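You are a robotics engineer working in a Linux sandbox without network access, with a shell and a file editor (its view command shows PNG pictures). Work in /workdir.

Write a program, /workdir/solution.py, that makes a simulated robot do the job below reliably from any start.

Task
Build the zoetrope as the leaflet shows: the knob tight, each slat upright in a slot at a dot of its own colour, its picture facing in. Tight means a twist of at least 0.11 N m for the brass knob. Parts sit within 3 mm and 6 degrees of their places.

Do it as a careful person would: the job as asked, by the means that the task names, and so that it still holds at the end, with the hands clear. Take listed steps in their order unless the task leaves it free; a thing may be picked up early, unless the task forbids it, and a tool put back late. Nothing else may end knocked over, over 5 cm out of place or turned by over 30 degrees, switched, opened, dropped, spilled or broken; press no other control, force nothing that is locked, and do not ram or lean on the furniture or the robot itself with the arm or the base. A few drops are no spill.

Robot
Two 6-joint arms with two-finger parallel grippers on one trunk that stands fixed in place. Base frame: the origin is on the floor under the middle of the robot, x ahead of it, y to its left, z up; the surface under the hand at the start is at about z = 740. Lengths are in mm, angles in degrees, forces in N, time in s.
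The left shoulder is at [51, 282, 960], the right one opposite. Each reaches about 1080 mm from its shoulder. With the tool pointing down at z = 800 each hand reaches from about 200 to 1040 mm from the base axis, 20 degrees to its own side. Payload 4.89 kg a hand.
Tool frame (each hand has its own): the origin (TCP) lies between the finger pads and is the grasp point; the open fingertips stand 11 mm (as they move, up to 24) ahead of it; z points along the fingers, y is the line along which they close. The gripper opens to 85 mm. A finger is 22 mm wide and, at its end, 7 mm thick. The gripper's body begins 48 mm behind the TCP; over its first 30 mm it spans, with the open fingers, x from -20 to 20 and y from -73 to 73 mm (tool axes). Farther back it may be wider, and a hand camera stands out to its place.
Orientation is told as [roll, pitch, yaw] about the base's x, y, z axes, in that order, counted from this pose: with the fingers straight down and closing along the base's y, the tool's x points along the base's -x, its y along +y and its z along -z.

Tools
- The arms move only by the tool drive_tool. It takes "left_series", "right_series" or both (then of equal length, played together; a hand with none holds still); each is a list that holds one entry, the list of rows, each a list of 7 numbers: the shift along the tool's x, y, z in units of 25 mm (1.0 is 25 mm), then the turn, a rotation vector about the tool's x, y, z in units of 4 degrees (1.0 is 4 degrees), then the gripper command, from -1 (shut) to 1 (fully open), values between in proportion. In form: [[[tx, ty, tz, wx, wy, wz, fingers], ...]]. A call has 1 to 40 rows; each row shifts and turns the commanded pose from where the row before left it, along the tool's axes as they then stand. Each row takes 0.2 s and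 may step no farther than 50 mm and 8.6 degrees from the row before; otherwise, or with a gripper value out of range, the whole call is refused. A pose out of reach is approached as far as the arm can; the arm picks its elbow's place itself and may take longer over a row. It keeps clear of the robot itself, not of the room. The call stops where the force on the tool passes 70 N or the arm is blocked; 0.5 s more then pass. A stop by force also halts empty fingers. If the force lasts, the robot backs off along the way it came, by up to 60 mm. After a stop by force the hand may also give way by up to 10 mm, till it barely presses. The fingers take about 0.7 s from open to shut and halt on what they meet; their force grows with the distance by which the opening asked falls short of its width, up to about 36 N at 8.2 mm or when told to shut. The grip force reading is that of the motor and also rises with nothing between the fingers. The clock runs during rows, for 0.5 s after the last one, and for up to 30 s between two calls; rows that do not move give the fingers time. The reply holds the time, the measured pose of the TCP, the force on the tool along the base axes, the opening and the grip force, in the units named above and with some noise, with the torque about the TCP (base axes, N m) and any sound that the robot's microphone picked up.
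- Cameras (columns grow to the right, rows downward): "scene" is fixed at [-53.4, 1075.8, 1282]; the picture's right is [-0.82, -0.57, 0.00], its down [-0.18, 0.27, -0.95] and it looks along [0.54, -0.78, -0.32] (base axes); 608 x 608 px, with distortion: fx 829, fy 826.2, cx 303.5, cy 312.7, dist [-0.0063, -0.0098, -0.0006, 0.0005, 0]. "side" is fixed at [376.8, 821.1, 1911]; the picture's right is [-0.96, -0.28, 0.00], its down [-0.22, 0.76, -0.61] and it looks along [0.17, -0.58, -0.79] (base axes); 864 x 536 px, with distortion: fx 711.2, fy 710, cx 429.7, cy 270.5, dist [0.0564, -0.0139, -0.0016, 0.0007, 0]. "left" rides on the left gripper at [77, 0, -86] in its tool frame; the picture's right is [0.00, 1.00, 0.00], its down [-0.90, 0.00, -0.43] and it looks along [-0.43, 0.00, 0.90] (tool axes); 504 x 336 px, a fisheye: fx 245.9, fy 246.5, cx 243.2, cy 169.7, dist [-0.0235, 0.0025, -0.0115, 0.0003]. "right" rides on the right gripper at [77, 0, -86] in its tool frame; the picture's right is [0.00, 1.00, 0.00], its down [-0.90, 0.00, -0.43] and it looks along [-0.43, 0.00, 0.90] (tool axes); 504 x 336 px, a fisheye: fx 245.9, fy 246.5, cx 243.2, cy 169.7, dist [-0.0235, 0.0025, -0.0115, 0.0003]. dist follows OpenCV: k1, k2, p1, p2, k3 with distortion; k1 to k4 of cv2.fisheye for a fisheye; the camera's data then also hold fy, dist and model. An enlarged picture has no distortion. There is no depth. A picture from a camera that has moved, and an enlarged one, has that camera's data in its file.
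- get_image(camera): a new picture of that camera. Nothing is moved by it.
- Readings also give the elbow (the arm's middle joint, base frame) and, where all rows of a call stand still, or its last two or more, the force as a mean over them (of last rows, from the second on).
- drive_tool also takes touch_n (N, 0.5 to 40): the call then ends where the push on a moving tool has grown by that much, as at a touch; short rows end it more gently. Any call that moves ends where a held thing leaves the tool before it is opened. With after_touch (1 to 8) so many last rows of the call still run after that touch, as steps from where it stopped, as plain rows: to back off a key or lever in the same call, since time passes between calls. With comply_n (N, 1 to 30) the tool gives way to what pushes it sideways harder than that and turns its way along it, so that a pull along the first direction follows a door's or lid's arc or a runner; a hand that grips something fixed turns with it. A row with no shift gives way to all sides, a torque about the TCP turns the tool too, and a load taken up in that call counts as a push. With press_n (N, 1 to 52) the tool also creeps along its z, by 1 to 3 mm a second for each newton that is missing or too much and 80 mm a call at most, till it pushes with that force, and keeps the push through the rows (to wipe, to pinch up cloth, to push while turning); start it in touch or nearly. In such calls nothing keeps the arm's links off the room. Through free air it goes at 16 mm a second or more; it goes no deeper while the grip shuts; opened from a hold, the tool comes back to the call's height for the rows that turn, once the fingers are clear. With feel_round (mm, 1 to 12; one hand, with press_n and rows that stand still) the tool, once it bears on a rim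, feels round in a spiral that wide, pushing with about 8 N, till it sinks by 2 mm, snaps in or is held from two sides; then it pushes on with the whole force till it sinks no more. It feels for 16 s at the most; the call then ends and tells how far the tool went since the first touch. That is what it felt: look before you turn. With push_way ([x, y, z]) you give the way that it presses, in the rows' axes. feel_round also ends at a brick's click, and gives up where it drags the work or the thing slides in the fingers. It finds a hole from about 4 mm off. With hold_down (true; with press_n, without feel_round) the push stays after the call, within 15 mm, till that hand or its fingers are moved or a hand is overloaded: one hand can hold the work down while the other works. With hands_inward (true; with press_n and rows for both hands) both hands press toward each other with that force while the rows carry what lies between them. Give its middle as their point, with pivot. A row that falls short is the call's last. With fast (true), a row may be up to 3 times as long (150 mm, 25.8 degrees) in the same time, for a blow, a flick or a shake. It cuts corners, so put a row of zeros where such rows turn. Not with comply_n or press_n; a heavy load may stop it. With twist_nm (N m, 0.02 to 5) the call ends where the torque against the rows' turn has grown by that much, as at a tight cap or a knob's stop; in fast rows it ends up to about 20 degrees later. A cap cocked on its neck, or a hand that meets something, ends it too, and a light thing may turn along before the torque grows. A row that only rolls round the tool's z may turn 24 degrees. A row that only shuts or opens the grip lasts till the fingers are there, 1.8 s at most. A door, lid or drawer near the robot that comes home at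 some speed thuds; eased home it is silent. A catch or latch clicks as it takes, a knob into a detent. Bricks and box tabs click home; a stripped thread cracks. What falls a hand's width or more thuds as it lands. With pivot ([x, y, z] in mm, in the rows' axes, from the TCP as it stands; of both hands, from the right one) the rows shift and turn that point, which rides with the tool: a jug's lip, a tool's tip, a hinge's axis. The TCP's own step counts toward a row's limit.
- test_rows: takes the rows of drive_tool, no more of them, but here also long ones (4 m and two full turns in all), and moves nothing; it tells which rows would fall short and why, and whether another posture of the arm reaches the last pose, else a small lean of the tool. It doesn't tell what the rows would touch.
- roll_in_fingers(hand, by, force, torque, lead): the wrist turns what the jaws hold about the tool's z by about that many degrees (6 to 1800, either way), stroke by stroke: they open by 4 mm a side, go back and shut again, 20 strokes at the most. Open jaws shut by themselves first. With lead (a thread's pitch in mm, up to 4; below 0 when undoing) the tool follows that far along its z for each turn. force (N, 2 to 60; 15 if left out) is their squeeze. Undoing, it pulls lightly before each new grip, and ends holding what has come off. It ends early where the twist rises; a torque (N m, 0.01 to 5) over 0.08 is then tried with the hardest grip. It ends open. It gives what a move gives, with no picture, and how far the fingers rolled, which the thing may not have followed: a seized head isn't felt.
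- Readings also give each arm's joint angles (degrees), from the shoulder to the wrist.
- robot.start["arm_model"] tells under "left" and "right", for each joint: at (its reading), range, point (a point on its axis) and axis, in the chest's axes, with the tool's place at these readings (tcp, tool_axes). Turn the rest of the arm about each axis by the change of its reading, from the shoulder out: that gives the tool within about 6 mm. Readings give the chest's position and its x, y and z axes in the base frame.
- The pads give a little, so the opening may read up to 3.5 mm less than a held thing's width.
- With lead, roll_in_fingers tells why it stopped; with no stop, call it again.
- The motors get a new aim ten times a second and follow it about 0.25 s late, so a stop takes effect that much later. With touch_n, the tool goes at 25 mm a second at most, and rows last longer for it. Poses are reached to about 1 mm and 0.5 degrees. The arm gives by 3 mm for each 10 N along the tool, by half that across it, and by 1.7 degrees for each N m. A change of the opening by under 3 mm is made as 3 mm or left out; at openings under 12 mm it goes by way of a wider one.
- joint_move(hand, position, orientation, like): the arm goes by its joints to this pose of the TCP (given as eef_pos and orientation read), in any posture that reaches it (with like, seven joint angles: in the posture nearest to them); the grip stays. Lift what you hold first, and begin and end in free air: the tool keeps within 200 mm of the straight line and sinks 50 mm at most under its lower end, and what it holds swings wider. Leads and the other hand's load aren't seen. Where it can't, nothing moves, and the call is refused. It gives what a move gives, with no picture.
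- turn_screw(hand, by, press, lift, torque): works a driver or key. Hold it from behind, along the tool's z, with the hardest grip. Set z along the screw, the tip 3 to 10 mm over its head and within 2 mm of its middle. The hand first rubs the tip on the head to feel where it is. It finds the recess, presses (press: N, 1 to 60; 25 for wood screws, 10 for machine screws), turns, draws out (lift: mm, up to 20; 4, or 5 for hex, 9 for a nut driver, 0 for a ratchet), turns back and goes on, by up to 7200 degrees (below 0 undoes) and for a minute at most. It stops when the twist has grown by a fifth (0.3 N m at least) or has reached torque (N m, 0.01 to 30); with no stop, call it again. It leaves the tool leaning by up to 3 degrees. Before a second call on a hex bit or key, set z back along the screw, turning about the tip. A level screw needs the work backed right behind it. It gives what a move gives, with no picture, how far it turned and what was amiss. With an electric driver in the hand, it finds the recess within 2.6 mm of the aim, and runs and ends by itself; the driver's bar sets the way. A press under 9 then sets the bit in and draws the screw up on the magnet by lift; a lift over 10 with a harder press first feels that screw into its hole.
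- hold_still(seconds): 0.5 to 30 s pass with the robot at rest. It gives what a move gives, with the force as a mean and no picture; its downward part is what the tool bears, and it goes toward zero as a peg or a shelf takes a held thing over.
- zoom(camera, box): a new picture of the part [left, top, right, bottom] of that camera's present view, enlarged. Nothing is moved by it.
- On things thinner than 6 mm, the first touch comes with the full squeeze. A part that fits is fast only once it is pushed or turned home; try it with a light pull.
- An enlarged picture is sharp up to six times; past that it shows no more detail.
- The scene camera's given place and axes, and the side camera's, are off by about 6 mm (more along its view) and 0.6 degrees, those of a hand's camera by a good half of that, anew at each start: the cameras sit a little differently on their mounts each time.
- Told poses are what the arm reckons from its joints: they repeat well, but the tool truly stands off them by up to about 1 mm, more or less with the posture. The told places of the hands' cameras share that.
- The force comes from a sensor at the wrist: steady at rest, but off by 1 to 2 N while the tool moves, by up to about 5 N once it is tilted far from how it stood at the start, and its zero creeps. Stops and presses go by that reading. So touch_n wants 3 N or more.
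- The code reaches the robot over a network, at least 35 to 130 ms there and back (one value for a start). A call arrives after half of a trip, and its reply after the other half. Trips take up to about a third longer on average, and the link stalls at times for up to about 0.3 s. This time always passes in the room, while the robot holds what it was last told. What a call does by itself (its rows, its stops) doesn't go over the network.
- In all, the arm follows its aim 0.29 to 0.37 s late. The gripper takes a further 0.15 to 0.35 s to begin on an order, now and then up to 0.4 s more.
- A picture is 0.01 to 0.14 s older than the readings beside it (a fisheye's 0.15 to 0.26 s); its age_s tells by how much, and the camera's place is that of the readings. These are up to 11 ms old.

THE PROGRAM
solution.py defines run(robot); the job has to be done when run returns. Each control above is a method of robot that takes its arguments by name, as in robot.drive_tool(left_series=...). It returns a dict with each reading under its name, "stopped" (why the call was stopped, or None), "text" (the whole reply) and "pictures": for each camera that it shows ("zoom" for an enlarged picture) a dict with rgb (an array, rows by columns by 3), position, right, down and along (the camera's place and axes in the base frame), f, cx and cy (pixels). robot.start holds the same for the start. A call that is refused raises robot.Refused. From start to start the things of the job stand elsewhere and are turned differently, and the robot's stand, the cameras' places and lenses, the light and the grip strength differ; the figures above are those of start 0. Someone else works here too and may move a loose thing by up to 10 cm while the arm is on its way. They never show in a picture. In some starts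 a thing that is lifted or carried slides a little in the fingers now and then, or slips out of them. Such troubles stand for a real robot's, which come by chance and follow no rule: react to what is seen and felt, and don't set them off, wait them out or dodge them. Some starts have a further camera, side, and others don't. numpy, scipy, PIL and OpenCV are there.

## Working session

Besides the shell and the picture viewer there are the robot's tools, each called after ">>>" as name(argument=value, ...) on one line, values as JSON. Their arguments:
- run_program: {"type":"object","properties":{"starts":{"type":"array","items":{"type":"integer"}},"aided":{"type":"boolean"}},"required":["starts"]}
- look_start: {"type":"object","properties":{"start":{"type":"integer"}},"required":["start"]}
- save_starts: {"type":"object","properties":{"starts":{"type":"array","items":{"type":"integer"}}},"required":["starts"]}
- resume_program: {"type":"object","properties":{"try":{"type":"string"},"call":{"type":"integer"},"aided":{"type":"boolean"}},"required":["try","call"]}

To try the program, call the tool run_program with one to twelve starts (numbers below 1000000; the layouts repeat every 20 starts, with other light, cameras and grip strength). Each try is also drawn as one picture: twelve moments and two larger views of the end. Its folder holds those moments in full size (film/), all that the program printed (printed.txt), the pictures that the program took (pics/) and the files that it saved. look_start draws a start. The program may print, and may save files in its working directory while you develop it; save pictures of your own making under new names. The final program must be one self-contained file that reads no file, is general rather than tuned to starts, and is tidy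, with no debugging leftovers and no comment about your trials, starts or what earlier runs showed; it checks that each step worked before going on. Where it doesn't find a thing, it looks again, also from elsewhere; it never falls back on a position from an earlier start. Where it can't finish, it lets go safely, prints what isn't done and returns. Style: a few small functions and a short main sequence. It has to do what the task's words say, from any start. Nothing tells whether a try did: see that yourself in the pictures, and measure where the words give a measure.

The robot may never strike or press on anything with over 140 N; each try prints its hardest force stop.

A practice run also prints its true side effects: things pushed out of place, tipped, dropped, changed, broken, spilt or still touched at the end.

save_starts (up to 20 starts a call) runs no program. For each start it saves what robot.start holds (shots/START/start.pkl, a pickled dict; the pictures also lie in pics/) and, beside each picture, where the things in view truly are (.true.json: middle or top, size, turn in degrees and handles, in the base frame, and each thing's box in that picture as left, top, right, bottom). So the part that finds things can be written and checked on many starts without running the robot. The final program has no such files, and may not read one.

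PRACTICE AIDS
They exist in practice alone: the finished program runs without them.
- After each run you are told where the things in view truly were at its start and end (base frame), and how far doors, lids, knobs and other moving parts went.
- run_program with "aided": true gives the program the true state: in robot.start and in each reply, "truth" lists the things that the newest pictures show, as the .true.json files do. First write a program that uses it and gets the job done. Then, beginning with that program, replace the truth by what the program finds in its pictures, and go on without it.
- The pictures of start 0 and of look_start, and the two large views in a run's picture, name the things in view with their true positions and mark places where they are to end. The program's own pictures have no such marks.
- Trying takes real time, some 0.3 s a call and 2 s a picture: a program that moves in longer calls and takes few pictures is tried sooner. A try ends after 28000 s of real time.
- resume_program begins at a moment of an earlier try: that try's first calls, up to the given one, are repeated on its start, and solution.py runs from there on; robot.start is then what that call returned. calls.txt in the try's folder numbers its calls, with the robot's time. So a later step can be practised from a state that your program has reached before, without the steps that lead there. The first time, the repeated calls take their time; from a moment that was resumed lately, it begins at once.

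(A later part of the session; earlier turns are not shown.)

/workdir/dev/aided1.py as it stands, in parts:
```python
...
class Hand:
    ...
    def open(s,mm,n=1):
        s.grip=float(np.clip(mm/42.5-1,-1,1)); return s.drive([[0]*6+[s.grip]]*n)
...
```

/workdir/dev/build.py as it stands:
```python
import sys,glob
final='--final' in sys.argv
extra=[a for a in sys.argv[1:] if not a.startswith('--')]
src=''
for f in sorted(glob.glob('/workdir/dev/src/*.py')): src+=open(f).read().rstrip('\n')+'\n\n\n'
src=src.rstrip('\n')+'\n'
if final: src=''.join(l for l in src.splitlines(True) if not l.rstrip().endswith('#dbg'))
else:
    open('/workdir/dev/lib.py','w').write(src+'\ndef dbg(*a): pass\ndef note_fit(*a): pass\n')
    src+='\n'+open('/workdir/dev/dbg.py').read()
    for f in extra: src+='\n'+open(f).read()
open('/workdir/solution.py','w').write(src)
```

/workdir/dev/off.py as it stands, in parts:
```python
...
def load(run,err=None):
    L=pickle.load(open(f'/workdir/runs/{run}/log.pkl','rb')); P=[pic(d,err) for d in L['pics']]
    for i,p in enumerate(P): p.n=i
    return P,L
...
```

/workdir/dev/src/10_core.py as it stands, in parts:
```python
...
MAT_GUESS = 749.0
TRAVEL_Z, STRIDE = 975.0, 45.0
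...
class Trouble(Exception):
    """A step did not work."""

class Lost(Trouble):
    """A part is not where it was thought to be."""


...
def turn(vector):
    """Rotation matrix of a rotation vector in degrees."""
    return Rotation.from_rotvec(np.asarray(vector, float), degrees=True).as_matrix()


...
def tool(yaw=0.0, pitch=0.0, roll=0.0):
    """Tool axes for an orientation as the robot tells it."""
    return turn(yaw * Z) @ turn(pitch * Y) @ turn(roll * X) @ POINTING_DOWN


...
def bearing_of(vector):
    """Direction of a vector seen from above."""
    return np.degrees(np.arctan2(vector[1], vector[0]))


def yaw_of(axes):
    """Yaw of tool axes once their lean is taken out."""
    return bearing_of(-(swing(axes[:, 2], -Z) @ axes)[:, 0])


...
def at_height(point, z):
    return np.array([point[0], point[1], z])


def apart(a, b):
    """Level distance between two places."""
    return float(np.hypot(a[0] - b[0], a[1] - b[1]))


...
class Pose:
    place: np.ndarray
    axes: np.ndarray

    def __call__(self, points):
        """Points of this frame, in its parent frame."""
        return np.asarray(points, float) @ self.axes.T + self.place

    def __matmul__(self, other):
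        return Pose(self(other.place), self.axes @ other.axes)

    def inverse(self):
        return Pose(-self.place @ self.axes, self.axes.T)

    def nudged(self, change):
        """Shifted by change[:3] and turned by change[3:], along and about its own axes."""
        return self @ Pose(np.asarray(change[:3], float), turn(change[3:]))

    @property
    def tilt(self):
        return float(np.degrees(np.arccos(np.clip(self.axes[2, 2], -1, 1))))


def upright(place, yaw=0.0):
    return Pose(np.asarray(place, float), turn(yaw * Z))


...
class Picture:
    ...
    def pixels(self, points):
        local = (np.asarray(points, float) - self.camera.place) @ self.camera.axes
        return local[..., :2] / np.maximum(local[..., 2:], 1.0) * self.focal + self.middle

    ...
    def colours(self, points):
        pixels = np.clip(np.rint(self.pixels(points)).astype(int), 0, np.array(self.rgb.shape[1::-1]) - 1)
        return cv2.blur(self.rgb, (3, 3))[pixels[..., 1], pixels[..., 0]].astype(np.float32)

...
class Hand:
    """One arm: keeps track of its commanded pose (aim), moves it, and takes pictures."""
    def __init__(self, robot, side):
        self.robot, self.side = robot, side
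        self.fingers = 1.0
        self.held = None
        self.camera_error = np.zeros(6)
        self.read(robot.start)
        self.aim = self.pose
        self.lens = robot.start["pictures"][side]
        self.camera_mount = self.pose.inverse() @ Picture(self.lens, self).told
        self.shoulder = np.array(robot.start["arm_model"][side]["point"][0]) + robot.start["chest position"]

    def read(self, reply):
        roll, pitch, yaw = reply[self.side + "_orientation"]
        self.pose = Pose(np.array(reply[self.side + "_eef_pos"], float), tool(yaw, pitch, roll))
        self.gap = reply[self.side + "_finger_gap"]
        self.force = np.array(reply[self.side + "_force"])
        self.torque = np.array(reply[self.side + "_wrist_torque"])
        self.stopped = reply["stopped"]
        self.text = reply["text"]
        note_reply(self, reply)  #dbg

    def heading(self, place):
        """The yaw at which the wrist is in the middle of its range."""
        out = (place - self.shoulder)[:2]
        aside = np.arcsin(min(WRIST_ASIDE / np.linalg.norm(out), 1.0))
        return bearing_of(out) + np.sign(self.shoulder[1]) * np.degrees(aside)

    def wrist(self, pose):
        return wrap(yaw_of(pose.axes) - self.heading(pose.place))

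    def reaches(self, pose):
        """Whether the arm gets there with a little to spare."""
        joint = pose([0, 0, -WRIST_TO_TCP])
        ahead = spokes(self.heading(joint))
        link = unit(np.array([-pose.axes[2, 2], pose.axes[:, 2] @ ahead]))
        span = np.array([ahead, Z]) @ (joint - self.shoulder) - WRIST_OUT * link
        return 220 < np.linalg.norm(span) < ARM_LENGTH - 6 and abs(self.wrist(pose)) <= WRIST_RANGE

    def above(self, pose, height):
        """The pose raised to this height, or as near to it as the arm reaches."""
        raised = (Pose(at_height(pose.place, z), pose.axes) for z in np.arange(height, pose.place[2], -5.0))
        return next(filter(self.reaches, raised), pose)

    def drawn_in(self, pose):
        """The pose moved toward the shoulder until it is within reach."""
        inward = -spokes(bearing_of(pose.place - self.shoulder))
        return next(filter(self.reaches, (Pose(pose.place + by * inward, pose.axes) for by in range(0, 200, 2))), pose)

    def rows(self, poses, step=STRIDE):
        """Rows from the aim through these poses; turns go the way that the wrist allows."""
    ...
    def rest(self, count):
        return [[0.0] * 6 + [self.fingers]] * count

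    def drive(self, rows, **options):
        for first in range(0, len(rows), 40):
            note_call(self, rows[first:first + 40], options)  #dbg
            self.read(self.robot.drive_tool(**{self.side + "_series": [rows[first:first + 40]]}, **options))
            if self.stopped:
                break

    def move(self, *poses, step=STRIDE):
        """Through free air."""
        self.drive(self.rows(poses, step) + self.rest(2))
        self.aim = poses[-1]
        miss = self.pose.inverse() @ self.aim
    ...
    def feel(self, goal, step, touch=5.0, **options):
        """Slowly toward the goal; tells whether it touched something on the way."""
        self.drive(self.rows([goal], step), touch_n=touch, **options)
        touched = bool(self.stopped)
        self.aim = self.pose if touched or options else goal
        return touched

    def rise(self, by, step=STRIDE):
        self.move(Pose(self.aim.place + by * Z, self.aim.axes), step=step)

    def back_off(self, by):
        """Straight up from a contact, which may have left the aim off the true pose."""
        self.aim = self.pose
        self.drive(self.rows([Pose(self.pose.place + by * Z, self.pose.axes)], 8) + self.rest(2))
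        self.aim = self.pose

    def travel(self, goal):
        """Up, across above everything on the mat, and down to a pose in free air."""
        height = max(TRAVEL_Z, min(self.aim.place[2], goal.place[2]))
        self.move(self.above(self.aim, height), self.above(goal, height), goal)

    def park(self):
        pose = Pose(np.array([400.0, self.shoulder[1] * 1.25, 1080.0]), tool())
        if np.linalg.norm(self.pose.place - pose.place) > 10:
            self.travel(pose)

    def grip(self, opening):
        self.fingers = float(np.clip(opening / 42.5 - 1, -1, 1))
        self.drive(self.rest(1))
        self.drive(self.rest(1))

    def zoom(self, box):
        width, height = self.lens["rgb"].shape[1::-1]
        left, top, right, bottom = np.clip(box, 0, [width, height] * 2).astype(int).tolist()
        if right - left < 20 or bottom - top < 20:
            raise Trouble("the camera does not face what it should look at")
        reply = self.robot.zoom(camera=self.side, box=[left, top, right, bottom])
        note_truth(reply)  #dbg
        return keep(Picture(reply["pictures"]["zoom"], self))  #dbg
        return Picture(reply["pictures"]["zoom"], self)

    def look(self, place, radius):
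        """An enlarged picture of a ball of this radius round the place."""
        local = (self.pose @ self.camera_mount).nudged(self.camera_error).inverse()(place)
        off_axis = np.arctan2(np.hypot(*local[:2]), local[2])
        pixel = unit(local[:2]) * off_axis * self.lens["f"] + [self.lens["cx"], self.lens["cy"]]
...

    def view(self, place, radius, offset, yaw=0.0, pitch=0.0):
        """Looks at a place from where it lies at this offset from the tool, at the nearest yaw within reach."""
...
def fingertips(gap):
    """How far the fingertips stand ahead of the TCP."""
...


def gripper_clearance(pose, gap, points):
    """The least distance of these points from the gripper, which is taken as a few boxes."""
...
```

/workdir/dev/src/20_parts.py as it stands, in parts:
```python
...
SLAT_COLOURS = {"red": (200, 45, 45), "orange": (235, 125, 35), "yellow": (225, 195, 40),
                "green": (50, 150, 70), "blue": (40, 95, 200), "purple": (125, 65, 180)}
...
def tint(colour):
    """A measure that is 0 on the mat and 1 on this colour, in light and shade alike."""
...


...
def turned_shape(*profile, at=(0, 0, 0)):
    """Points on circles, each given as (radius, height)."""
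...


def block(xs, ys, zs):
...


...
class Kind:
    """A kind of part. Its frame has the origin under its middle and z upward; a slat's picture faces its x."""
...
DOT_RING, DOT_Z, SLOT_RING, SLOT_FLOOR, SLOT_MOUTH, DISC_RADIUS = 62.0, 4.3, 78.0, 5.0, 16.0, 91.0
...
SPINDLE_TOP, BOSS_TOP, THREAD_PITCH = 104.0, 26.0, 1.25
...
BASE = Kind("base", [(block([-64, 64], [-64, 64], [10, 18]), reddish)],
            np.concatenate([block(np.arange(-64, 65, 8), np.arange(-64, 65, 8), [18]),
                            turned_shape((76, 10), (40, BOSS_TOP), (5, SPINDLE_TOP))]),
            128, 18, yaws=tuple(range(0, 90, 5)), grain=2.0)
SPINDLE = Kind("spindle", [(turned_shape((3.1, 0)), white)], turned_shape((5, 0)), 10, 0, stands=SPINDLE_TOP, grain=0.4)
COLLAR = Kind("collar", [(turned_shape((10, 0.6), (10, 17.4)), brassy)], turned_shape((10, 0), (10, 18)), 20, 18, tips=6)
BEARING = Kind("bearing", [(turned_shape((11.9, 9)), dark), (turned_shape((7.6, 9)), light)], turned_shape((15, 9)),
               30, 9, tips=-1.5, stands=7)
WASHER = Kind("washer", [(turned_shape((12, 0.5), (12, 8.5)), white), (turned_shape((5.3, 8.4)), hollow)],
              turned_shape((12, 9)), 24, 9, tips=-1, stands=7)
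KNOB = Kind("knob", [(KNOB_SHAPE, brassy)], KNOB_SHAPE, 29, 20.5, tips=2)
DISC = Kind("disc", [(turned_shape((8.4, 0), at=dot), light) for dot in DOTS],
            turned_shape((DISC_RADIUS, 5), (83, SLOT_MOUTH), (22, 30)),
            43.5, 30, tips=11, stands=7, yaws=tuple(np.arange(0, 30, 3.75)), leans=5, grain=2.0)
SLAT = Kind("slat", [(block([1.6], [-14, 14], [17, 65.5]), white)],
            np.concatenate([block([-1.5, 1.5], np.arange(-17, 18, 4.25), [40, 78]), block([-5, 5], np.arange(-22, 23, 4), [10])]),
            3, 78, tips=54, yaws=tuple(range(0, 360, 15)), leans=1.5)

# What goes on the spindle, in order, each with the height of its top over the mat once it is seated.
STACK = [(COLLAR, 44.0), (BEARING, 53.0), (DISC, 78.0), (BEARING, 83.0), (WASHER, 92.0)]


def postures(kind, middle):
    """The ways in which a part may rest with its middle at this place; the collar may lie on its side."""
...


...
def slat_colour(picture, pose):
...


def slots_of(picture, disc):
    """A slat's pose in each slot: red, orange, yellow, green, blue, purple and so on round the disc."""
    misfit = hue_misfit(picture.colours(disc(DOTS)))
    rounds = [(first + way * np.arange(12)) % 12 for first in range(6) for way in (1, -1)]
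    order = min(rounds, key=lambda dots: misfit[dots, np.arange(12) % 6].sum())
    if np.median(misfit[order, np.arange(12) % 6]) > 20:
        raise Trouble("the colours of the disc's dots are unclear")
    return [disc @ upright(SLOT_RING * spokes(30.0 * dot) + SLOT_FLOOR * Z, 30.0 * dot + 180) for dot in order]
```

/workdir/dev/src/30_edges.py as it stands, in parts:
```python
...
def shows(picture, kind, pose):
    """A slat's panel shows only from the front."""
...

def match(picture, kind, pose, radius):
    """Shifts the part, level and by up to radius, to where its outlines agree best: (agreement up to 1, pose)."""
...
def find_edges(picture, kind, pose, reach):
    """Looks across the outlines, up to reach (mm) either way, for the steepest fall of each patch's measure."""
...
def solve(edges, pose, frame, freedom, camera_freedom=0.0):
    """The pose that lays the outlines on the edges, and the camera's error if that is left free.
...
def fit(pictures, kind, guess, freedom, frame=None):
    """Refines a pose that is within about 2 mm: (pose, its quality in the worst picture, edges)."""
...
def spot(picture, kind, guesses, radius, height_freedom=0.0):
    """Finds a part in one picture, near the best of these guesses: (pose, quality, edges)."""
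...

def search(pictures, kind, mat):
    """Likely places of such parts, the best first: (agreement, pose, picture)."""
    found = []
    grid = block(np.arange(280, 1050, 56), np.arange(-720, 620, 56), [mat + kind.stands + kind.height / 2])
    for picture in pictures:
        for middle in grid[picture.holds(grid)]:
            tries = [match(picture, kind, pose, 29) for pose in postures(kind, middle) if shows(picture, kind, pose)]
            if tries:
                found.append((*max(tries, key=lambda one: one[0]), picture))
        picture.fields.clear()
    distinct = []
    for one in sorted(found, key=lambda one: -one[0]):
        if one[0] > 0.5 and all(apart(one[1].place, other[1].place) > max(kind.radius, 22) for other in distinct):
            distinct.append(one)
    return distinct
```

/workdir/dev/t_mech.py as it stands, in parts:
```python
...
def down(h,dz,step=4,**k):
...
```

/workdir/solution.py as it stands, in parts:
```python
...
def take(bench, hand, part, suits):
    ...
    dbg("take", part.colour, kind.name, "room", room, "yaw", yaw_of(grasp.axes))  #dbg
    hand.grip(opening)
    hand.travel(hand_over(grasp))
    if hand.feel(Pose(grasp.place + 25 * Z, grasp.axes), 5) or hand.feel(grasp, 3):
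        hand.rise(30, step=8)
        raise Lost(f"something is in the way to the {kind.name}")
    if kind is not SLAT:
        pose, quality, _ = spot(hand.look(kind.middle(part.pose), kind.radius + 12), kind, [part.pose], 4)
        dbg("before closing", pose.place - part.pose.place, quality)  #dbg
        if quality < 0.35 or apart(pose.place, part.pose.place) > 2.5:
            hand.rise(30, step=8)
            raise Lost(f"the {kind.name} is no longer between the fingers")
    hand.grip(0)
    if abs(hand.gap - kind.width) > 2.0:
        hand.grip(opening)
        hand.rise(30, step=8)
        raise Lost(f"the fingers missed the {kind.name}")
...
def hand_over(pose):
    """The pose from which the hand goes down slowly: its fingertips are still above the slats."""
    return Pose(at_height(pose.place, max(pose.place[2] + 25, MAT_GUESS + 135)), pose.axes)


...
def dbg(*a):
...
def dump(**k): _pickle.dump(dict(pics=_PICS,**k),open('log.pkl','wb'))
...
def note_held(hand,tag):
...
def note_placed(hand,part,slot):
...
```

View /tmp/m.png

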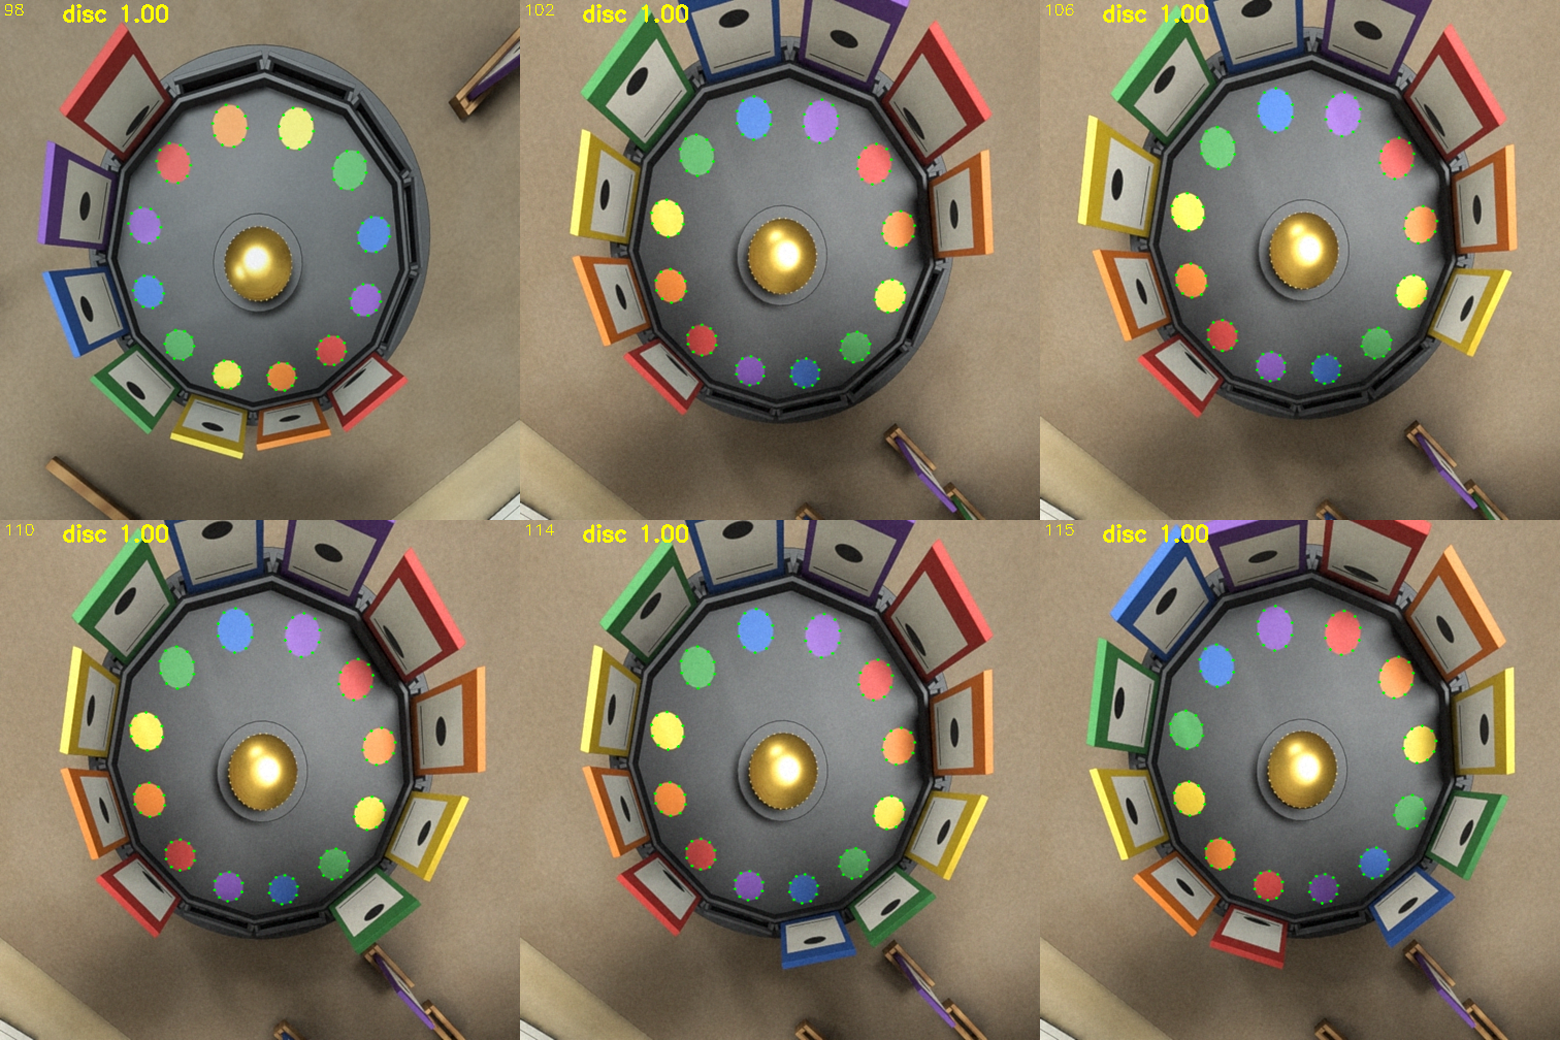

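```bash
cd /workdir && cp -r dev/src dev/src_v2 && python - <<'E'
p='dev/src/10_core.py'; s=open(p).read()
s=s.replace('''class Lost(Trouble):
    """A part is not where it was thought to be."""
''','''class Slipped(Trouble):
    """A part has left the fingers."""
''')
s=s.replace('''    @property
    def tilt(self):''','''    def raised(self, by):
        return Pose(self.place + by * Z, self.axes)

    def at(self, height):
        return Pose(at_height(self.place, height), self.axes)

    @property
    def tilt(self):''')
s=s.replace('''        raised = (Pose(at_height(pose.place, z), pose.axes) for z in np.arange(height, pose.place[2], -5.0))
        return next(filter(self.reaches, raised), pose)''','''        return next(filter(self.reaches, map(pose.at, np.arange(height, pose.place[2], -5.0))), pose)''')
s=s.replace('''            if self.stopped:
                break

    def move(''','''            if self.stopped:
                break
        if self.held and self.gap < self.held.kind.width / 2:
            lost, self.held, self.aim = self.held, None, self.pose
            raise Slipped(f"the {lost.kind.name} slipped out of the fingers")

    def move(''')
s=s.replace("self.move(Pose(self.aim.place + by * Z, self.aim.axes), step=step)","self.move(self.aim.raised(by), step=step)")
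s=s.replace("self.drive(self.rows([Pose(self.pose.place + by * Z, self.pose.axes)], 8) + self.rest(2))","self.drive(self.rows([self.pose.raised(by)], 8) + self.rest(2))")
s=s.replace("        self.held = None\n        self.camera_error","        self.held = self.taken_at = None\n        self.camera_error")
open(p,'w').write(s)

p='dev/src/20_parts.py'; s=open(p).read()
s=s.replace('''            3, 78, tips=54, yaws=tuple(range(0, 360, 15)), leans=1.5)
''','''            3, 78, tips=54, yaws=tuple(range(0, 360, 15)), leans=1.5)
SLAT_PLATE = block([-39, 39], [-17, 17], [0, 3])
FALLEN_SLATS = {colour: Kind("slat", [(SLAT_PLATE, tint(rgb))], SLAT_PLATE, 34, 3, tips=-4,
                             yaws=tuple(np.arange(0, 180, 7.5)), leans=12, grain=1.4)
                for colour, rgb in SLAT_COLOURS.items()}
''')
s=s.replace('''def slots_of(picture, disc):''','''def slat_within(picture, fallen, pose):
    """The frame of a slat that lies flat, in the frame in which it was found. Its top corners are cut off."""
    measure = fallen.patches[0][1]
    corners = measure(picture.colours(pose(block([-38.2, 38.2], [-16.2, 16.2], [3]))))
    rim, panel = (np.median(measure(picture.colours(pose(block(xs, [-11, -5, 5, 11], [3])))))
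                  for xs in ([-33, 33], [-16, 0, 16]))
    up, front = np.sign(corners[:2].sum() - corners[2:].sum()) * X, np.sign(rim - 0.25 - panel) * Z
    dbg("slat within", corners, rim, panel)  #dbg
    return Pose(1.5 * Z - 39 * up, np.stack([front, np.cross(up, front), up], 1))


def slots_of(picture, disc):''')
open(p,'w').write(s)
E
cat > dev/src/40_bench.py <<'E'
# ---------------------------------------------------------------- finding things

OVERHEAD, ASLANT = np.array([77.0, 0, 160]), np.array([-45.0, 0, 160])
FROM_HIGH_UP = np.array([-70.0, 0, 270])
RING_VIEWS = [(ASLANT, 45, 0), (ASLANT, -45, 0), (ASLANT, 110, 0), (ASLANT, -110, 0)]
SLAT_VIEWS = [(ASLANT, 30, 0), (ASLANT, -30, 0), (ASLANT, 0, -10)]
CALIBRATION_VIEWS = [((77, 0, 160), 0, 0), ((77, 0, 160), 80, 0), ((77, 0, 160), 160, 0), ((77, 0, 160), -80, 0),
                     ((77, 0, 290), -40, 0), ((77, 0, 160), 0, -30), ((0, 0, 190), 120, 25), ((30, 70, 160), 0, 0),
                     ((0, 0, 170), -70, -25)]
KIT = {BASE: 1, DISC: 1, SLAT: 12, BEARING: 2, WASHER: 1, KNOB: 1, COLLAR: 1}


@dataclass(eq=False)
class Part:
    kind: Kind
    pose: Pose
    colour: str = ""

    def __str__(self):
        return f"{self.colour} {self.kind.name}".strip()


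class Bench:
    """The two hands and what they have seen."""

    def __init__(self, robot):
        self.left, self.right = Hand(robot, "left"), Hand(robot, "right")
        self.mat = MAT_GUESS
        self.loose = dict(KIT)    # how many parts of each kind are still to be fitted
        self.parts = []           # where they were seen
        self.strays = []          # places where a missing part may have come to lie
        self.fixtures = []        # points of the base and of empty holders
        self.spindle = None       # its tip
        self.slots = None
        self.filled = set()
        self.surveys = 0

    def other(self, hand):
        return self.right if hand is self.left else self.left

    def use(self, hand):
        """Gives this hand the room."""
        self.other(hand).park()
        return hand

    def nearer(self, place):
        return self.left if place[1] > self.spindle[1] else self.right

    def photograph(self):
        """Pictures of the whole table, each time from other places."""
        shift, pictures = [(0, 0), (-45, 55), (25, -60)][self.surveys % 3], []
        self.surveys += 1
        for hand, columns in ((self.left, (330, 80)), (self.right, (-420, -170))):
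            self.use(hand).grip(85)
            for y, xs in zip(columns, ((450, 620, 790), (790, 620, 450))):
                for x in xs:
                    hand.travel(hand.drawn_in(Pose(np.array([x + shift[0], y + shift[1], 1080.0]), tool())))
                    pictures.append(hand.zoom([125, 25, 361, 215]))
        return pictures

    def survey(self, pictures):
        self.parts = []
        for kind, count in self.loose.items():
            found = [Part(kind, pose, slat_colour(picture, pose) if kind is SLAT else "")
                     for _, pose, picture in (search(pictures, kind, [self.mat]) if count else [])
                     if not self.covered(picture, kind.middle(pose))]
            self.parts += found[:count]
        dbg("survey", *[f"\n     {p} {np.round(p.pose.place)} {p.pose.tilt:.0f}" for p in self.parts])  #dbg

    def covered(self, picture, place):
        """Whether the picture shows another part, or the zoetrope itself, at this place."""
        solids = [part.pose(part.kind.body) for part in self.parts if part.kind is not SLAT] + self.fixtures[:1]
        if not self.loose[DISC]:
            solids.append(turned_shape((DISC_RADIUS, -55), (SLOT_RING + 3, 28), at=self.spindle))
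        pixel = tuple(picture.pixels(place))
        return any(cv2.pointPolygonTest(cv2.convexHull(picture.pixels(points).astype(np.float32)), pixel, False) > 0
                   for points in solids)

    def known(self, kind, colour=""):
        """The likeliest place of such a part. If none is left, looks the table over again, also for a fallen one."""
        def candidates():
            return [part for part in self.parts + self.strays if (part.kind.name, part.colour) == (kind.name, colour)]

        if not candidates():
            pictures = self.photograph()
            self.survey(pictures)
            if self.spindle is not None:
                stray = FALLEN_SLATS.get(colour, kind)
                self.strays = [Part(stray, pose, colour)
                               for _, pose, _ in search(pictures, stray, self.mat + np.array([-5, 22, 52]))
                               if apart(stray.middle(pose), self.spindle) > 22][:3]
                dbg("strays", *[f"\n     {p} {np.round(p.pose.place)} {p.pose.tilt:.0f}" for p in self.strays])  #dbg
        if not candidates():
            raise Trouble(f"no {Part(kind, None, colour)} is in sight")
        return candidates()[0]

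    def forget(self, part):
        self.parts, self.strays = ([other for other in parts if other is not part] for parts in (self.parts, self.strays))

    def obstacles(self, part):
        solids = self.fixtures + [other.pose(other.kind.body) for other in self.parts if other is not part]
        if not self.loose[DISC]:
            solids.append(upright(at_height(self.spindle, self.mat + STACK[2][1] - DISC.height))(DISC.body))
        return np.concatenate(solids + [self.slots[index](SLAT.body) for index in self.filled])


def viewing_yaw(part):
    return bearing_of(-part.pose.axes[:, 0]) if part.kind is SLAT else 0.0


def confirm(hand, part):
    """Checks from a safe height that the part is what and where it was thought to be."""
    kind, middle = part.kind, part.kind.middle(part.pose)
    picture = hand.view(middle, kind.radius + 32, FROM_HIGH_UP, viewing_yaw(part))
    part.pose, quality, _ = spot(picture, kind, postures(kind, middle), 22, height_freedom=6)
    dbg("confirm", part, part.pose.place, quality)  #dbg
    return quality > 0.6 and (kind is not SLAT or slat_colour(picture, part.pose) == part.colour)


def measure(hand, part, calibrate):
    """Makes the part's pose exact from several views; can work out how the camera sits on the hand as well."""
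    kind, pictures, edges = part.kind, [], []
    views = CALIBRATION_VIEWS if calibrate else SLAT_VIEWS if kind is SLAT else RING_VIEWS
    for offset, yaw, pitch in views:
        picture = hand.view(kind.middle(part.pose), kind.radius + 16, offset, viewing_yaw(part) + yaw, pitch)
        _, quality, seen = spot(picture, kind, [part.pose], 14, height_freedom=4)
        if quality > 0.6:
            pictures.append(picture)
            edges += seen
        if len(pictures) == 2 and not calibrate:
            break
    if len(pictures) < max(len(views) - 2, 2):
        return False
    frame, freedom = upright(kind.middle(part.pose)), [10, 10, 10, kind.leans, kind.leans, 5]
    for _ in range(2):
        pose, camera_error = solve(edges, part.pose, frame, freedom, float(calibrate))
        edges = [find_edges(picture, kind, pose, 0.8) for picture in pictures]
    qualities = [seen.quality(pose) for seen in edges]
    dbg("measure", part, pose.place, "tilt", pose.tilt, "yaw", bearing_of(pose.axes[:, 0]), np.array(qualities), camera_error)  #dbg
    if min(qualities) < 0.55:
        return False
    part.pose = pose
    if calibrate:
        hand.camera_error = camera_error
    return True


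def examine(bench, hand, part, calibrate=False):
    """Finds the part's exact pose; a part that is not there stays forgotten."""
    bench.forget(part)
    if not (confirm(hand, part) and measure(hand, part, calibrate)):
        raise Trouble(f"the {part} is not where it was seen")
    if part.kind is SLAT and abs(part.pose.place[2] - bench.mat) < 3:
        part.pose = part.pose.at(bench.mat)
    bench.parts.insert(0, part)


def find_base(bench):
    base = bench.known(BASE)
    bench.forget(base)
    bench.loose[BASE] = 0
    bench.fixtures = [base.pose(BASE.body)]
    bench.spindle = base.pose([0, 0, SPINDLE_TOP])


def calibrate_on(bench, hand, kind):
    """Works out how this hand's camera sits; a bearing on its peg tells the height of the mat as well."""
    part = bench.known(kind)
    examine(bench, bench.use(hand), part, calibrate=True)
    if kind is BEARING:
        bench.mat = part.pose.place[2] - BEARING.stands
        bench.spindle[2] = bench.mat + SPINDLE_TOP


def find_spindle(bench, hand):
    """The tip of the spindle as this hand's camera sees it from straight above."""
    for yaw in (0, 60, -60):
        picture = hand.view(bench.spindle, 18, OVERHEAD - 50 * Z, yaw)
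        pose, quality, _ = spot(picture, SPINDLE, [upright(bench.spindle)], 9)
        dbg("spindle", hand.side, pose.place, quality)  #dbg
        if quality > 0.7:
            bench.spindle = pose.place
            return
    raise Trouble("the tip of the spindle is not in sight")


def look_at_disc(bench, hand, yaw=0.0):
    """Finds the slots of the disc on the spindle; they keep their order from one look to the next."""
    middle = at_height(bench.spindle, bench.mat + STACK[2][1] - DISC.height / 2)
    picture = hand.view(middle + 25 * Z, 118, (55, 0, 190), yaw)
    _, guess = max((match(picture, DISC, pose, 6) for pose in postures(DISC, middle)), key=lambda one: one[0])
    disc, quality, _ = fit([picture], DISC, guess, [3, 3, 0.3, 0, 0, 3])
    dbg("disc", hand.side, disc.place, bearing_of(disc.axes[:, 0]), quality)  #dbg
    if quality < 0.6:
        raise Trouble("the disc's dots are not in sight")
    slots, last = slots_of(picture, disc.at(guess.place[2])), bench.slots
    if last and apart(slots[0].place, last[0].place) > apart(slots[6].place, last[0].place):
        slots = slots[6:] + slots[:6]
    bench.slots = slots
    return picture


def slat_at(picture, slot):
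    """The pose of the slat that the picture shows at this slot, or None."""
    pose, quality, _ = fit([picture], SLAT, match(picture, SLAT, slot, 7)[1], [3, 3, 0.5, 3, 3, 2])
    dbg("slat at", quality, slot.inverse()(SLAT.middle(pose)) - 39 * Z, pose.tilt)  #dbg
    return pose if quality > 0.6 else None
E
python - <<'E'
p='/workdir/dev/src/30_edges.py'; s=open(p).read()
old=s[s.index("def search("):]
new='''def search(pictures, kind, floors):
    """Likely places of such parts on floors of these heights, the best first: (agreement, pose, picture)."""
    found = []
    grid = block(np.arange(280, 1050, 56), np.arange(-720, 620, 56), np.add(floors, kind.stands + kind.height / 2))
    for picture in pictures:
        for middle in grid[picture.holds(grid)]:
            tries = [match(picture, kind, pose, 29) for pose in postures(kind, middle) if shows(picture, kind, pose)]
            if tries:
                found.append((*max(tries, key=lambda one: one[0]), picture))
        picture.fields.clear()
    distinct = []
    for one in sorted(found, key=lambda one: -one[0]):
        if one[0] > 0.5 and all(apart(one[1].place, other[1].place) > max(kind.radius, 22) for other in distinct):
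            distinct.append(one)
    return distinct
'''
open(p,'w').write(s.replace(old,new))
E
cat > dev/src/50_handle.py <<'E'
# ---------------------------------------------------------------- taking and carrying

NUDGES = sorted(((2.2 * x, 2.2 * y, 0) for x in range(-2, 3) for y in range(-2, 3) if abs(x * y) < 4), key=np.linalg.norm)


def opening_for(kind):
    return kind.width + 13


def grasps(part):
    """Ways to take a part: (tool pose, the part's pose in the tool). A ring that lies on its side is taken aslant."""
    kind, pose = part.kind, part.pose
    if pose.tilt < 45:
        yaws = (90, -90) if kind is SLAT else (0, 180) if part.colour else range(0, 360, 15)
        holds = [Pose((kind.tips + fingertips(kind.width)) * Z, tool(yaw)) for yaw in yaws]
        return [(pose @ hold, hold.inverse()) for hold in holds]
    found, middle = [], kind.middle(pose)
    for yaw in bearing_of(pose.axes[:, 2]) + np.array([0, 180]):
        axes, lying = tool(yaw, 45), turn(yaw * Z) @ turn(90 * Y)
        grasp = Pose(middle - axes[:, 2] * (fingertips(kind.width) - 1.5), axes)
        found.append((grasp, grasp.inverse() @ Pose(middle - lying[:, 2] * kind.height / 2, lying)))
    return found


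def hand_over(pose):
    """The pose from which the hand goes down slowly: its fingertips are still above the slats."""
    return pose.at(max(pose.place[2] + 55, MAT_GUESS + 135))


def still_there(hand, part):
    pose, quality, _ = spot(hand.look(part.kind.middle(part.pose), part.kind.radius + 12), part.kind, [part.pose], 4)
    dbg("before closing", pose.place - part.pose.place, quality)  #dbg
    return quality > 0.3 and apart(pose.place, part.pose.place) < 2.5


def grab(bench, hand, part, suits):
    """Grips the part in the roomiest way that suits what follows."""
    kind, points, opening = part.kind, bench.obstacles(part), opening_for(part.kind)
    bench.forget(part)
    options = [(min(gripper_clearance(grasp, opening, points), 12) - abs(hand.wrist(grasp)) / 60, grasp, held)
               for grasp, held in grasps(part) if hand.reaches(hand_over(grasp)) and suits(held)]
    room, grasp, held = max(options, key=lambda option: option[0], default=(-np.inf, None, None))
    dbg("take", part, "room", room, "yaw", grasp and yaw_of(grasp.axes))  #dbg
    if room < -4:
        raise Trouble(f"the {hand.side} hand has no way to take the {part}")
    hand.grip(opening)
    hand.travel(hand_over(grasp))
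    touched = hand.feel(grasp.raised(25), 5) or hand.feel(grasp, 3)
    if hand.pose.place[2] < grasp.place[2] + 5 and (kind is SLAT or still_there(hand, part)):
        if touched:
            hand.back_off(fingertips(kind.width) - fingertips(opening) + 0.2)
        hand.grip(0)
        if abs(hand.gap - kind.width) < 2.0:
            held = hand.pose.inverse() @ part.pose if part.pose.tilt < 45 else held
            hand.held, hand.taken_at = Part(kind, Pose(held.place * [1, 0, 1], held.axes), part.colour), hand.pose
            note_held(hand, "gripped")  #dbg
            return
        hand.grip(opening)
    hand.back_off(30)
    raise Trouble(f"the fingers missed the {part}")


def take(bench, hand, part, suits):
    grab(bench, hand, part, suits)
    if part.kind is SLAT and part.pose.place[2] == bench.mat:
        bench.fixtures.append(part.pose(SLAT.body[SLAT.body[:, 2] < 20]))
    hand.rise(18, step=5)
    hand.move(hand.above(hand.aim, TRAVEL_Z))
    note_held(hand, "lifted")  #dbg


def let_go(hand):
    opening, hand.held = opening_for(hand.held.kind), None
    hand.grip(opening)
    hand.aim = hand.pose


def lower_into(hand, entrance, depth, enough):
    """Lowers the held part by feel into or on to its seat; where it lands on the rim, it tries beside that place.

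    At the tool pose `entrance` the part's foot is level with the rim; it has gone in once it is `enough` lower.
    """
    def sink(nudge):
        goal = Pose(entrance.place + turn(yaw_of(entrance.axes) * Z) @ nudge - depth * Z, entrance.axes)
        if sunk:
            hand.back_off(max(entrance.place[2] - hand.pose.place[2], 0) + 6)
            hand.move(goal.at(hand.aim.place[2]))
        for _ in range(2):
            if not hand.feel(Pose(at_height(hand.aim.place, goal.place[2]), goal.axes), 1.2, comply_n=2):
                break
        dbg("sunk", hand.held, nudge, entrance.place[2] - hand.pose.place[2], "of", depth, "moved", hand.pose.place[:2] - goal.place[:2])  #dbg
        return entrance.place[2] - hand.pose.place[2]

    sunk = {}
    if not hand.feel(entrance.raised(9), 5):
        note_held(hand, "check")  #dbg
        for nudge in NUDGES:
            sunk[nudge] = sink(nudge)
            best = max(sunk, key=sunk.get)
            needed = enough + min(0, *sunk.values())
            if sunk[best] > needed and (best == nudge or sink(best) > needed):
                return
    hand.back_off(25)
    raise Trouble(f"the {hand.held} did not go into its place")


def put_back(bench, hand):
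    """Lowers what the hand holds, by feel, to where it was taken from."""
    try:
        hand.travel(hand.above(hand.taken_at, TRAVEL_Z))
        if not hand.feel(hand.taken_at.raised(12), 5):
            hand.feel(hand.taken_at.raised(-5), 1.2, comply_n=2)
    except Trouble as trouble:
        print("While putting a part back:", trouble)
    if hand.held:
        bench.parts.insert(0, Part(hand.held.kind, hand.taken_at @ hand.held.pose, hand.held.colour))
        let_go(hand)
    hand.back_off(30)


def take_fallen_slat(bench, hand, part, suits):
    """The other hand picks the slat up by its edges and holds it upright for this one to take."""
    helper = bench.use(bench.other(hand))
    examine(bench, helper, part)
    picture = helper.view(part.kind.middle(part.pose), 55, OVERHEAD)
    slat = slat_within(picture, part.kind, spot(picture, part.kind, [part.pose], 3)[0])
    take(bench, helper, part, lambda held: (held @ slat).axes[0, 2] < 0)
    helper.travel(Pose(at_height(bench.spindle - 130 * X, 1000), tool(-45 * np.sign(helper.shoulder[1]), -90)))
    grab(bench, hand, Part(SLAT, helper.pose @ helper.held.pose @ slat, part.colour), suits)
    lying, helper.held = helper.taken_at @ helper.held.pose, None
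    hand.taken_at = upright(lying.place) @ hand.held.pose.inverse()
    helper.grip(opening_for(part.kind))
    helper.move(helper.aim.nudged([0, 0, -70, 0, 0, 0]), step=10)
    helper.park()
E
cat > dev/src/60_build.py <<'E'
# ---------------------------------------------------------------- the steps

TIGHT, TWIST_ASKED = 0.11, 0.17


def on_spindle(bench, hand, held):
    """A tool pose within reach that has the held part upright with its foot at the spindle's tip, or None."""
    poses = [upright(bench.spindle, yaw) @ held.inverse() for yaw in range(0, 360, 15)]
    return min((pose for pose in poses if hand.reaches(pose.raised(60))), key=lambda pose: abs(hand.wrist(pose)),
               default=None)


def bring_to_spindle(bench, kind, depth, enough):
    """Fetches a part and lowers it on to the spindle; the hand still holds it, unless it has slipped out."""
    part = bench.known(kind)
    hand = bench.use(bench.nearer(part.pose.place))
    find_spindle(bench, hand)
    examine(bench, hand, part)
    try:
        take(bench, hand, part, lambda held: on_spindle(bench, hand, held))
        entrance = on_spindle(bench, hand, hand.held.pose)
        hand.travel(entrance.raised(20))
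        lower_into(hand, entrance, depth if part.pose.tilt < 45 else 16, enough)
    except Slipped as trouble:
        print("Checking whether it fell on to the spindle:", trouble)
    return hand


def feel_top(bench, hand, gap, top):
    """Feels with the fingertips beside the spindle how far the stack stands over this height (-5 at the least)."""
    wanted = Pose(at_height(bench.spindle, bench.mat + top + fingertips(gap)), tool(hand.heading(bench.spindle)))
    hand.move(hand.above(hand.aim, hand.aim.place[2] + 30), step=8)
    hand.travel(wanted.at(bench.spindle[2] + 50))
    hand.grip(gap)
    hand.feel(wanted.raised(-5), 3)
    dbg("felt top", hand.pose.place[2] - wanted.place[2])  #dbg
    return hand.pose.place[2] - wanted.place[2]


def thread(bench, kind, top):
    """Puts a ring on the spindle; gives the hand that now rests on it and how far it still has to go down."""
    depth = min(SPINDLE_TOP - (top - kind.height) + 3, 44 + fingertips(kind.width) + kind.tips)
    hand = bring_to_spindle(bench, kind, depth, 6)
    if hand.held:
        let_go(hand)
    off = feel_top(bench, hand, 34 if kind is DISC else 13, top)
    if off < -3:
        hand.back_off(20)
        raise Trouble(f"the {kind.name} is not on the spindle")
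    bench.loose[kind] -= 1
    return hand, off


def press_home(hand, kind, off):
    """Bearings are push fits; the other rings are pressed only if they hang."""
    seated = hand.pose.place[2] - off
    for _ in range(4):
        if kind is BEARING or off > 1.5:
            hand.drive(hand.rest(12), press_n=50 if kind is BEARING else 30)
            off = hand.pose.place[2] - seated
            dbg("pressed", kind.name, off, hand.force)  #dbg
        if off < 1.5:
            break
    hand.back_off(18)
    if abs(off) > 2.5:
        raise Trouble(f"the {kind.name} is not seated: its top is {off:.0f} mm off")


def set_knob(bench):
    hand = bring_to_spindle(bench, KNOB, 9, 2)
    if not hand.held and feel_top(bench, hand, 0, SPINDLE_TOP + 5) < 0:
        hand.back_off(20)
        raise Trouble("the knob is not on the spindle")
    if not hand.held:
        hand.back_off(10)
        hand.grip(opening_for(KNOB))
        hand.feel(hand.aim.at(bench.spindle[2] - 3 + KNOB.tips + fingertips(KNOB.width)), 3)
    hand.held = None
    bench.loose[KNOB] = 0
    return hand


def screw_down(bench, hand):
    """Rolls the knob down its thread until the twist rises."""
    grasp = Pose(at_height(hand.pose.place, bench.spindle[2] - 3 + KNOB.tips + fingertips(KNOB.width)),
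                 tool(hand.heading(bench.spindle)))
    lowest, rolled = bench.mat + STACK[-1][1] + KNOB.tips + fingertips(KNOB.width), 0.0
    for _ in range(7):
        reply = hand.robot.roll_in_fingers(hand=hand.side, by=600, force=25, torque=TWIST_ASKED, lead=THREAD_PITCH)
        hand.read(reply)
        rolled += reply["fingers rolled"]
        dbg("rolled", rolled, hand.pose.place[2] - lowest, hand.stopped)  #dbg
        risen = hand.stopped and "twist" in hand.stopped
        hand.aim, hand.fingers = hand.pose, opening_for(KNOB) / 42.5 - 1
        hand.move(grasp.at(max(grasp.place[2] - rolled / 360 * THREAD_PITCH, lowest)))
        if risen and rolled > 1200:
            return


def twist(hand):
    """Turns the knob on a little with the hardest grip; gives the greatest twist that it took."""
    unloaded, twists = hand.torque[2], []
    hand.grip(0)
    while len(twists) < 8 and max(twists, default=0) < TWIST_ASKED + 0.02:
        hand.move(Pose(hand.aim.place, turn(-1.5 * Z) @ hand.aim.axes))
        twists.append(hand.torque[2] - unloaded)
    dbg("twists", unloaded, np.array(twists))  #dbg
    hand.grip(opening_for(KNOB))
    return max(twists)


def tighten(bench, hand):
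    """Gives what is amiss with the knob, if anything."""
    screw_down(bench, hand)
    tight = any(twist(hand) > TIGHT + 0.04 for _ in range(4))
    off = feel_top(bench, hand, 0, STACK[-1][1] + KNOB.height)
    hand.back_off(20)
    return [] if tight and abs(off) < 2.5 else ["the knob is not screwed down tight"]


def turn_disc(bench, hand, by):
    """Takes the disc by its hub and turns it on its bearings."""
    height = bench.mat + STACK[2][1] - 13 + fingertips(DISC.width)
    grasp = Pose(at_height(bench.spindle, height), tool(hand.heading(bench.spindle) - by / 2))
    hand.grip(opening_for(DISC))
    hand.travel(grasp.raised(70))
    if not hand.feel(grasp, 4):
        hand.grip(DISC.width - 3)
        hand.move(Pose(grasp.place, turn(by * Z) @ grasp.axes))
        hand.grip(opening_for(DISC))
        bench.slots = [spun(bench, slot, by) for slot in bench.slots]
    hand.back_off(70)


def spun(bench, slot, by):
    return upright(bench.spindle, by) @ upright(bench.spindle).inverse() @ slot


def at_mouth(slot, held):
    return (slot @ held.inverse()).raised(SLOT_MOUTH - SLOT_FLOOR)


def insert_slat(bench, index):
    part = bench.known(SLAT, list(SLAT_COLOURS)[index % 6])
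    hand = bench.nearer(part.pose.place)
    hand = bench.use(hand if part.kind is SLAT else bench.other(hand))
    if slat_at(look_at_disc(bench, hand), bench.slots[index]):
        return

    def suits(held, by=0):
        return hand.reaches(at_mouth(spun(bench, bench.slots[index], by), held).raised(74))

    holds = [held for grasp, held in grasps(Part(SLAT, upright(part.pose.place, 180)))]
    by = min((by for by in range(-165, 166, 15) if any(suits(held, by) for held in holds)), key=abs)
    if by:
        turn_disc(bench, hand, by + 15 * np.sign(by))
        look_at_disc(bench, hand)
    if part.kind is SLAT:
        examine(bench, hand, part)
        take(bench, hand, part, suits)
    else:
        take_fallen_slat(bench, hand, part, suits)
    entrance = at_mouth(bench.slots[index], hand.held.pose)
    hand.travel(entrance.raised(74))
    lower_into(hand, entrance, 18, 5.5)
    let_go(hand)
    hand.rise(40, step=8)
    note_placed(hand, part, bench.slots[index])  #dbg


def empty_slots(bench):
    """Looks from two sides for the slots in which no slat stands."""
    hand, bench.filled = bench.use(bench.right), set()
    for yaw in (-45, 90):
        picture = look_at_disc(bench, hand, yaw)
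        bench.filled |= {index for index, slot in enumerate(bench.slots) if slat_at(picture, slot)}
    bench.loose[SLAT] = 12 - len(bench.filled)
    return [index for index in range(12) if index not in bench.filled]


def insist(bench, step, *arguments):
    """Tries a step several times; after a failure the hands put back what they hold."""
    for tries_left in reversed(range(7)):
        try:
            return step(bench, *arguments)
        except Trouble as trouble:
            dbg("TROUBLE", step.__name__, trouble)  #dbg
            for hand in (bench.left, bench.right):
                if hand.held:
                    put_back(bench, hand)
            if not tries_left:
                raise


def fill_slots(bench):
    """Gives the slats that are still missing."""
    empty = range(12)
    for _ in range(3):
        for index in empty:
            try:
                insist(bench, insert_slat, index)
                bench.filled.add(index)
                bench.loose[SLAT] -= 1
            except Trouble as trouble:
                print("Leaving a slot for later:", trouble)
        empty = insist(bench, empty_slots)
        if not empty:
            break
    return [f"a {list(SLAT_COLOURS)[index % 6]} slat is not in its slot" for index in empty]


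def build(bench):
    """Gives what is amiss."""
    insist(bench, find_base)
    insist(bench, calibrate_on, bench.left, BEARING)
    insist(bench, calibrate_on, bench.right, DISC)
    for kind, top in STACK:
        hand, off = insist(bench, thread, kind, top)
        press_home(hand, kind, off)
    return tighten(bench, insist(bench, set_knob)) + fill_slots(bench)


def run(robot):
    bench = Bench(robot)
    try:
        amiss = build(bench)
    except Trouble as trouble:
        amiss = [f"{trouble}, so the later steps were left out"]
    finally:  #dbg
        dump(truth=robot.start.get("truth"))  #dbg
    print("Not done: " + "; ".join(amiss) if amiss else "The zoetrope is built.")
    bench.left.park()
    bench.right.park()
E
python dev/build.py && python -m pyflakes solution.py 2>&1 | head
```

```text
python3.13: No module named pyflakes
```

```bash
cd /workdir && python - <<'E'
p='dev/src/10_core.py'; s=open(p).read()
s=s.replace('''    def read(self, reply):''','''    def call(self, control, **arguments):
        try:
            return getattr(self.robot, control)(**arguments)
        except self.robot.Refused as refusal:
            raise Trouble(f"{control} was refused: {refusal}") from None

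    def read(self, reply):''')
s=s.replace('''self.read(self.robot.drive_tool(**{self.side + "_series": [rows[first:first + 40]]}, **options))''','''self.read(self.call("drive_tool", **{self.side + "_series": [rows[first:first + 40]]}, **options))''')
s=s.replace('''reply = self.robot.zoom(camera=self.side,''','''reply = self.call("zoom", camera=self.side,''')
open(p,'w').write(s)
p='dev/src/60_build.py'; s=open(p).read()
s=s.replace('''hand.robot.roll_in_fingers(hand=hand.side,''','''hand.call("roll_in_fingers", hand=hand.side,''')
open(p,'w').write(s)
p='dev/src/50_handle.py'; s=open(p).read()
s=s.replace('''        hand.travel(hand.above(hand.taken_at, TRAVEL_Z))''','''        bench.use(hand).travel(hand.above(hand.taken_at, TRAVEL_Z))''')
open(p,'w').write(s)
E
python dev/build.py && cat > /tmp/t1.py <<'E'
import sys; sys.path.insert(0,'/workdir/dev'); from off import *
import time
lib.dbg=lambda *a: print(*[np.round(x,2) if isinstance(x,(float,np.ndarray)) else x for x in a])
P,L=load('017_start25')
for i in (98,115):
    p=P[i]; f=max(L['pics'][i]['fits'],key=lambda f:f[3]); disc=Pose(f[1],f[2])
    for s in slots_of(p,disc.at(797.5)): slat_at(p,s)
    print()
P,L=load('018_start0'); K=FALLEN_SLATS['green']
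for i in (4,5,6,7):
    t=time.time(); pose,q,_=spot(P[i],K,postures(K,np.array([680,-435,745.])),22,6); print(pose.place,bearing_of(pose.axes[:,0]),pose.tilt,q,time.time()-t)
    print(slat_within(P[i],K,pose))
P,L=load('017_start25')
t=time.time(); r=search(P[:12],K,749+np.array([-5,22,52])); print(time.time()-t,[(round(a,2),b.place) for a,b,c in r[:5]])
E
python /tmp/t1.py
```

```text
slat at 0.76 [-4.72 -0.15  0.11] 2.16
slat at 0.41 [ 4.63 -6.85  0.02] 1.96
slat at 0.41 [ 4.31 -7.   -0.  ] 4.11
slat at 0.32 [-3.22 -5.27  0.  ] 0.15
slat at 0.36 [ 4.4  -7.89  0.  ] 0.91
slat at 0.46 [ 5.06  7.8  -0.  ] 1.79
slat at 1.0 [1.24 0.14 0.05] 2.14
slat at 0.92 [ 4.29  0.32 -0.02] 1.95
slat at 1.0 [-0.36  0.36  0.03] 0.92
slat at 0.72 [-2.5   0.21  0.01] 3.14
slat at 1.0 [-2.27  0.04  0.01] 3.98
slat at 0.97 [-3.68  0.08  0.06] 0.64

slat at 1.0 [-0.21  0.25  0.05] 0.14
slat at 1.0 [-0.27  0.29  0.05] 0.29
slat at 1.0 [-0.13 -0.05  0.06] 0.03
slat at 1.0 [-0.1   0.38  0.06] 0.09
slat at 1.0 [-0.02  0.18  0.08] 0.71
slat at 0.89 [ 3.99  0.56 -0.02] 1.59
slat at 0.92 [-0.33  0.51  0.06] 0.21
slat at 1.0 [-0.09  0.5   0.06] 0.12
slat at 1.0 [-0.39  0.44  0.05] 0.25
slat at 1.0 [-0.42  0.34  0.04] 0.28
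slat at 1.0 [-0.31  0.27  0.05] 0.22
slat at 0.44 [ 4.26  4.65 -0.03] 1.4

[ 678.71 -445.6   741.03] 149.93033264012305 1.2023538246929 0.95625 0.11019682884216309
slat within [0.36 0.37 0.13 0.42] 0.54957646 0.54821694
Pose(place=array([-39. ,   0. ,   1.5]), axes=array([[-0.,  0.,  1.],
       [-0.,  1.,  0.],
       [-1.,  0.,  0.]]))
[ 679.05 -444.43  740.08] 149.85548608833253 1.041870972528155 0.95 0.17117762565612793
slat within [0.43 0.46 0.18 0.05] 0.48157114 0.48008877
Pose(place=array([-39. ,   0. ,   1.5]), axes=array([[-0.,  0.,  1.],
       [-0.,  1.,  0.],
       [-1.,  0.,  0.]]))
[ 681.17 -441.01  740.42] 149.9051690411869 1.7288133484539356 0.975 0.09156346321105957
slat within [0.5  0.49 0.13 0.44] 0.49129683 0.4886344
Pose(place=array([-39. ,   0. ,   1.5]), axes=array([[-0.,  0.,  1.],
       [-0.,  1.,  0.],
       [-1.,  0.,  0.]]))
[ 679.04 -444.53  740.3 ] 149.85419954448696 0.9618574187154858 0.95 0.08678245544433594
slat within [0.47 0.46 0.19 0.07] 0.48624653 0.48062253
Pose(place=array([-39. ,   0. ,   1.5]), axes=array([[-0.,  0.,  1.],
       [-0.,  1.,  0.],
       [-1.,  0.,  0.]]))
51.979689598083496 []
```

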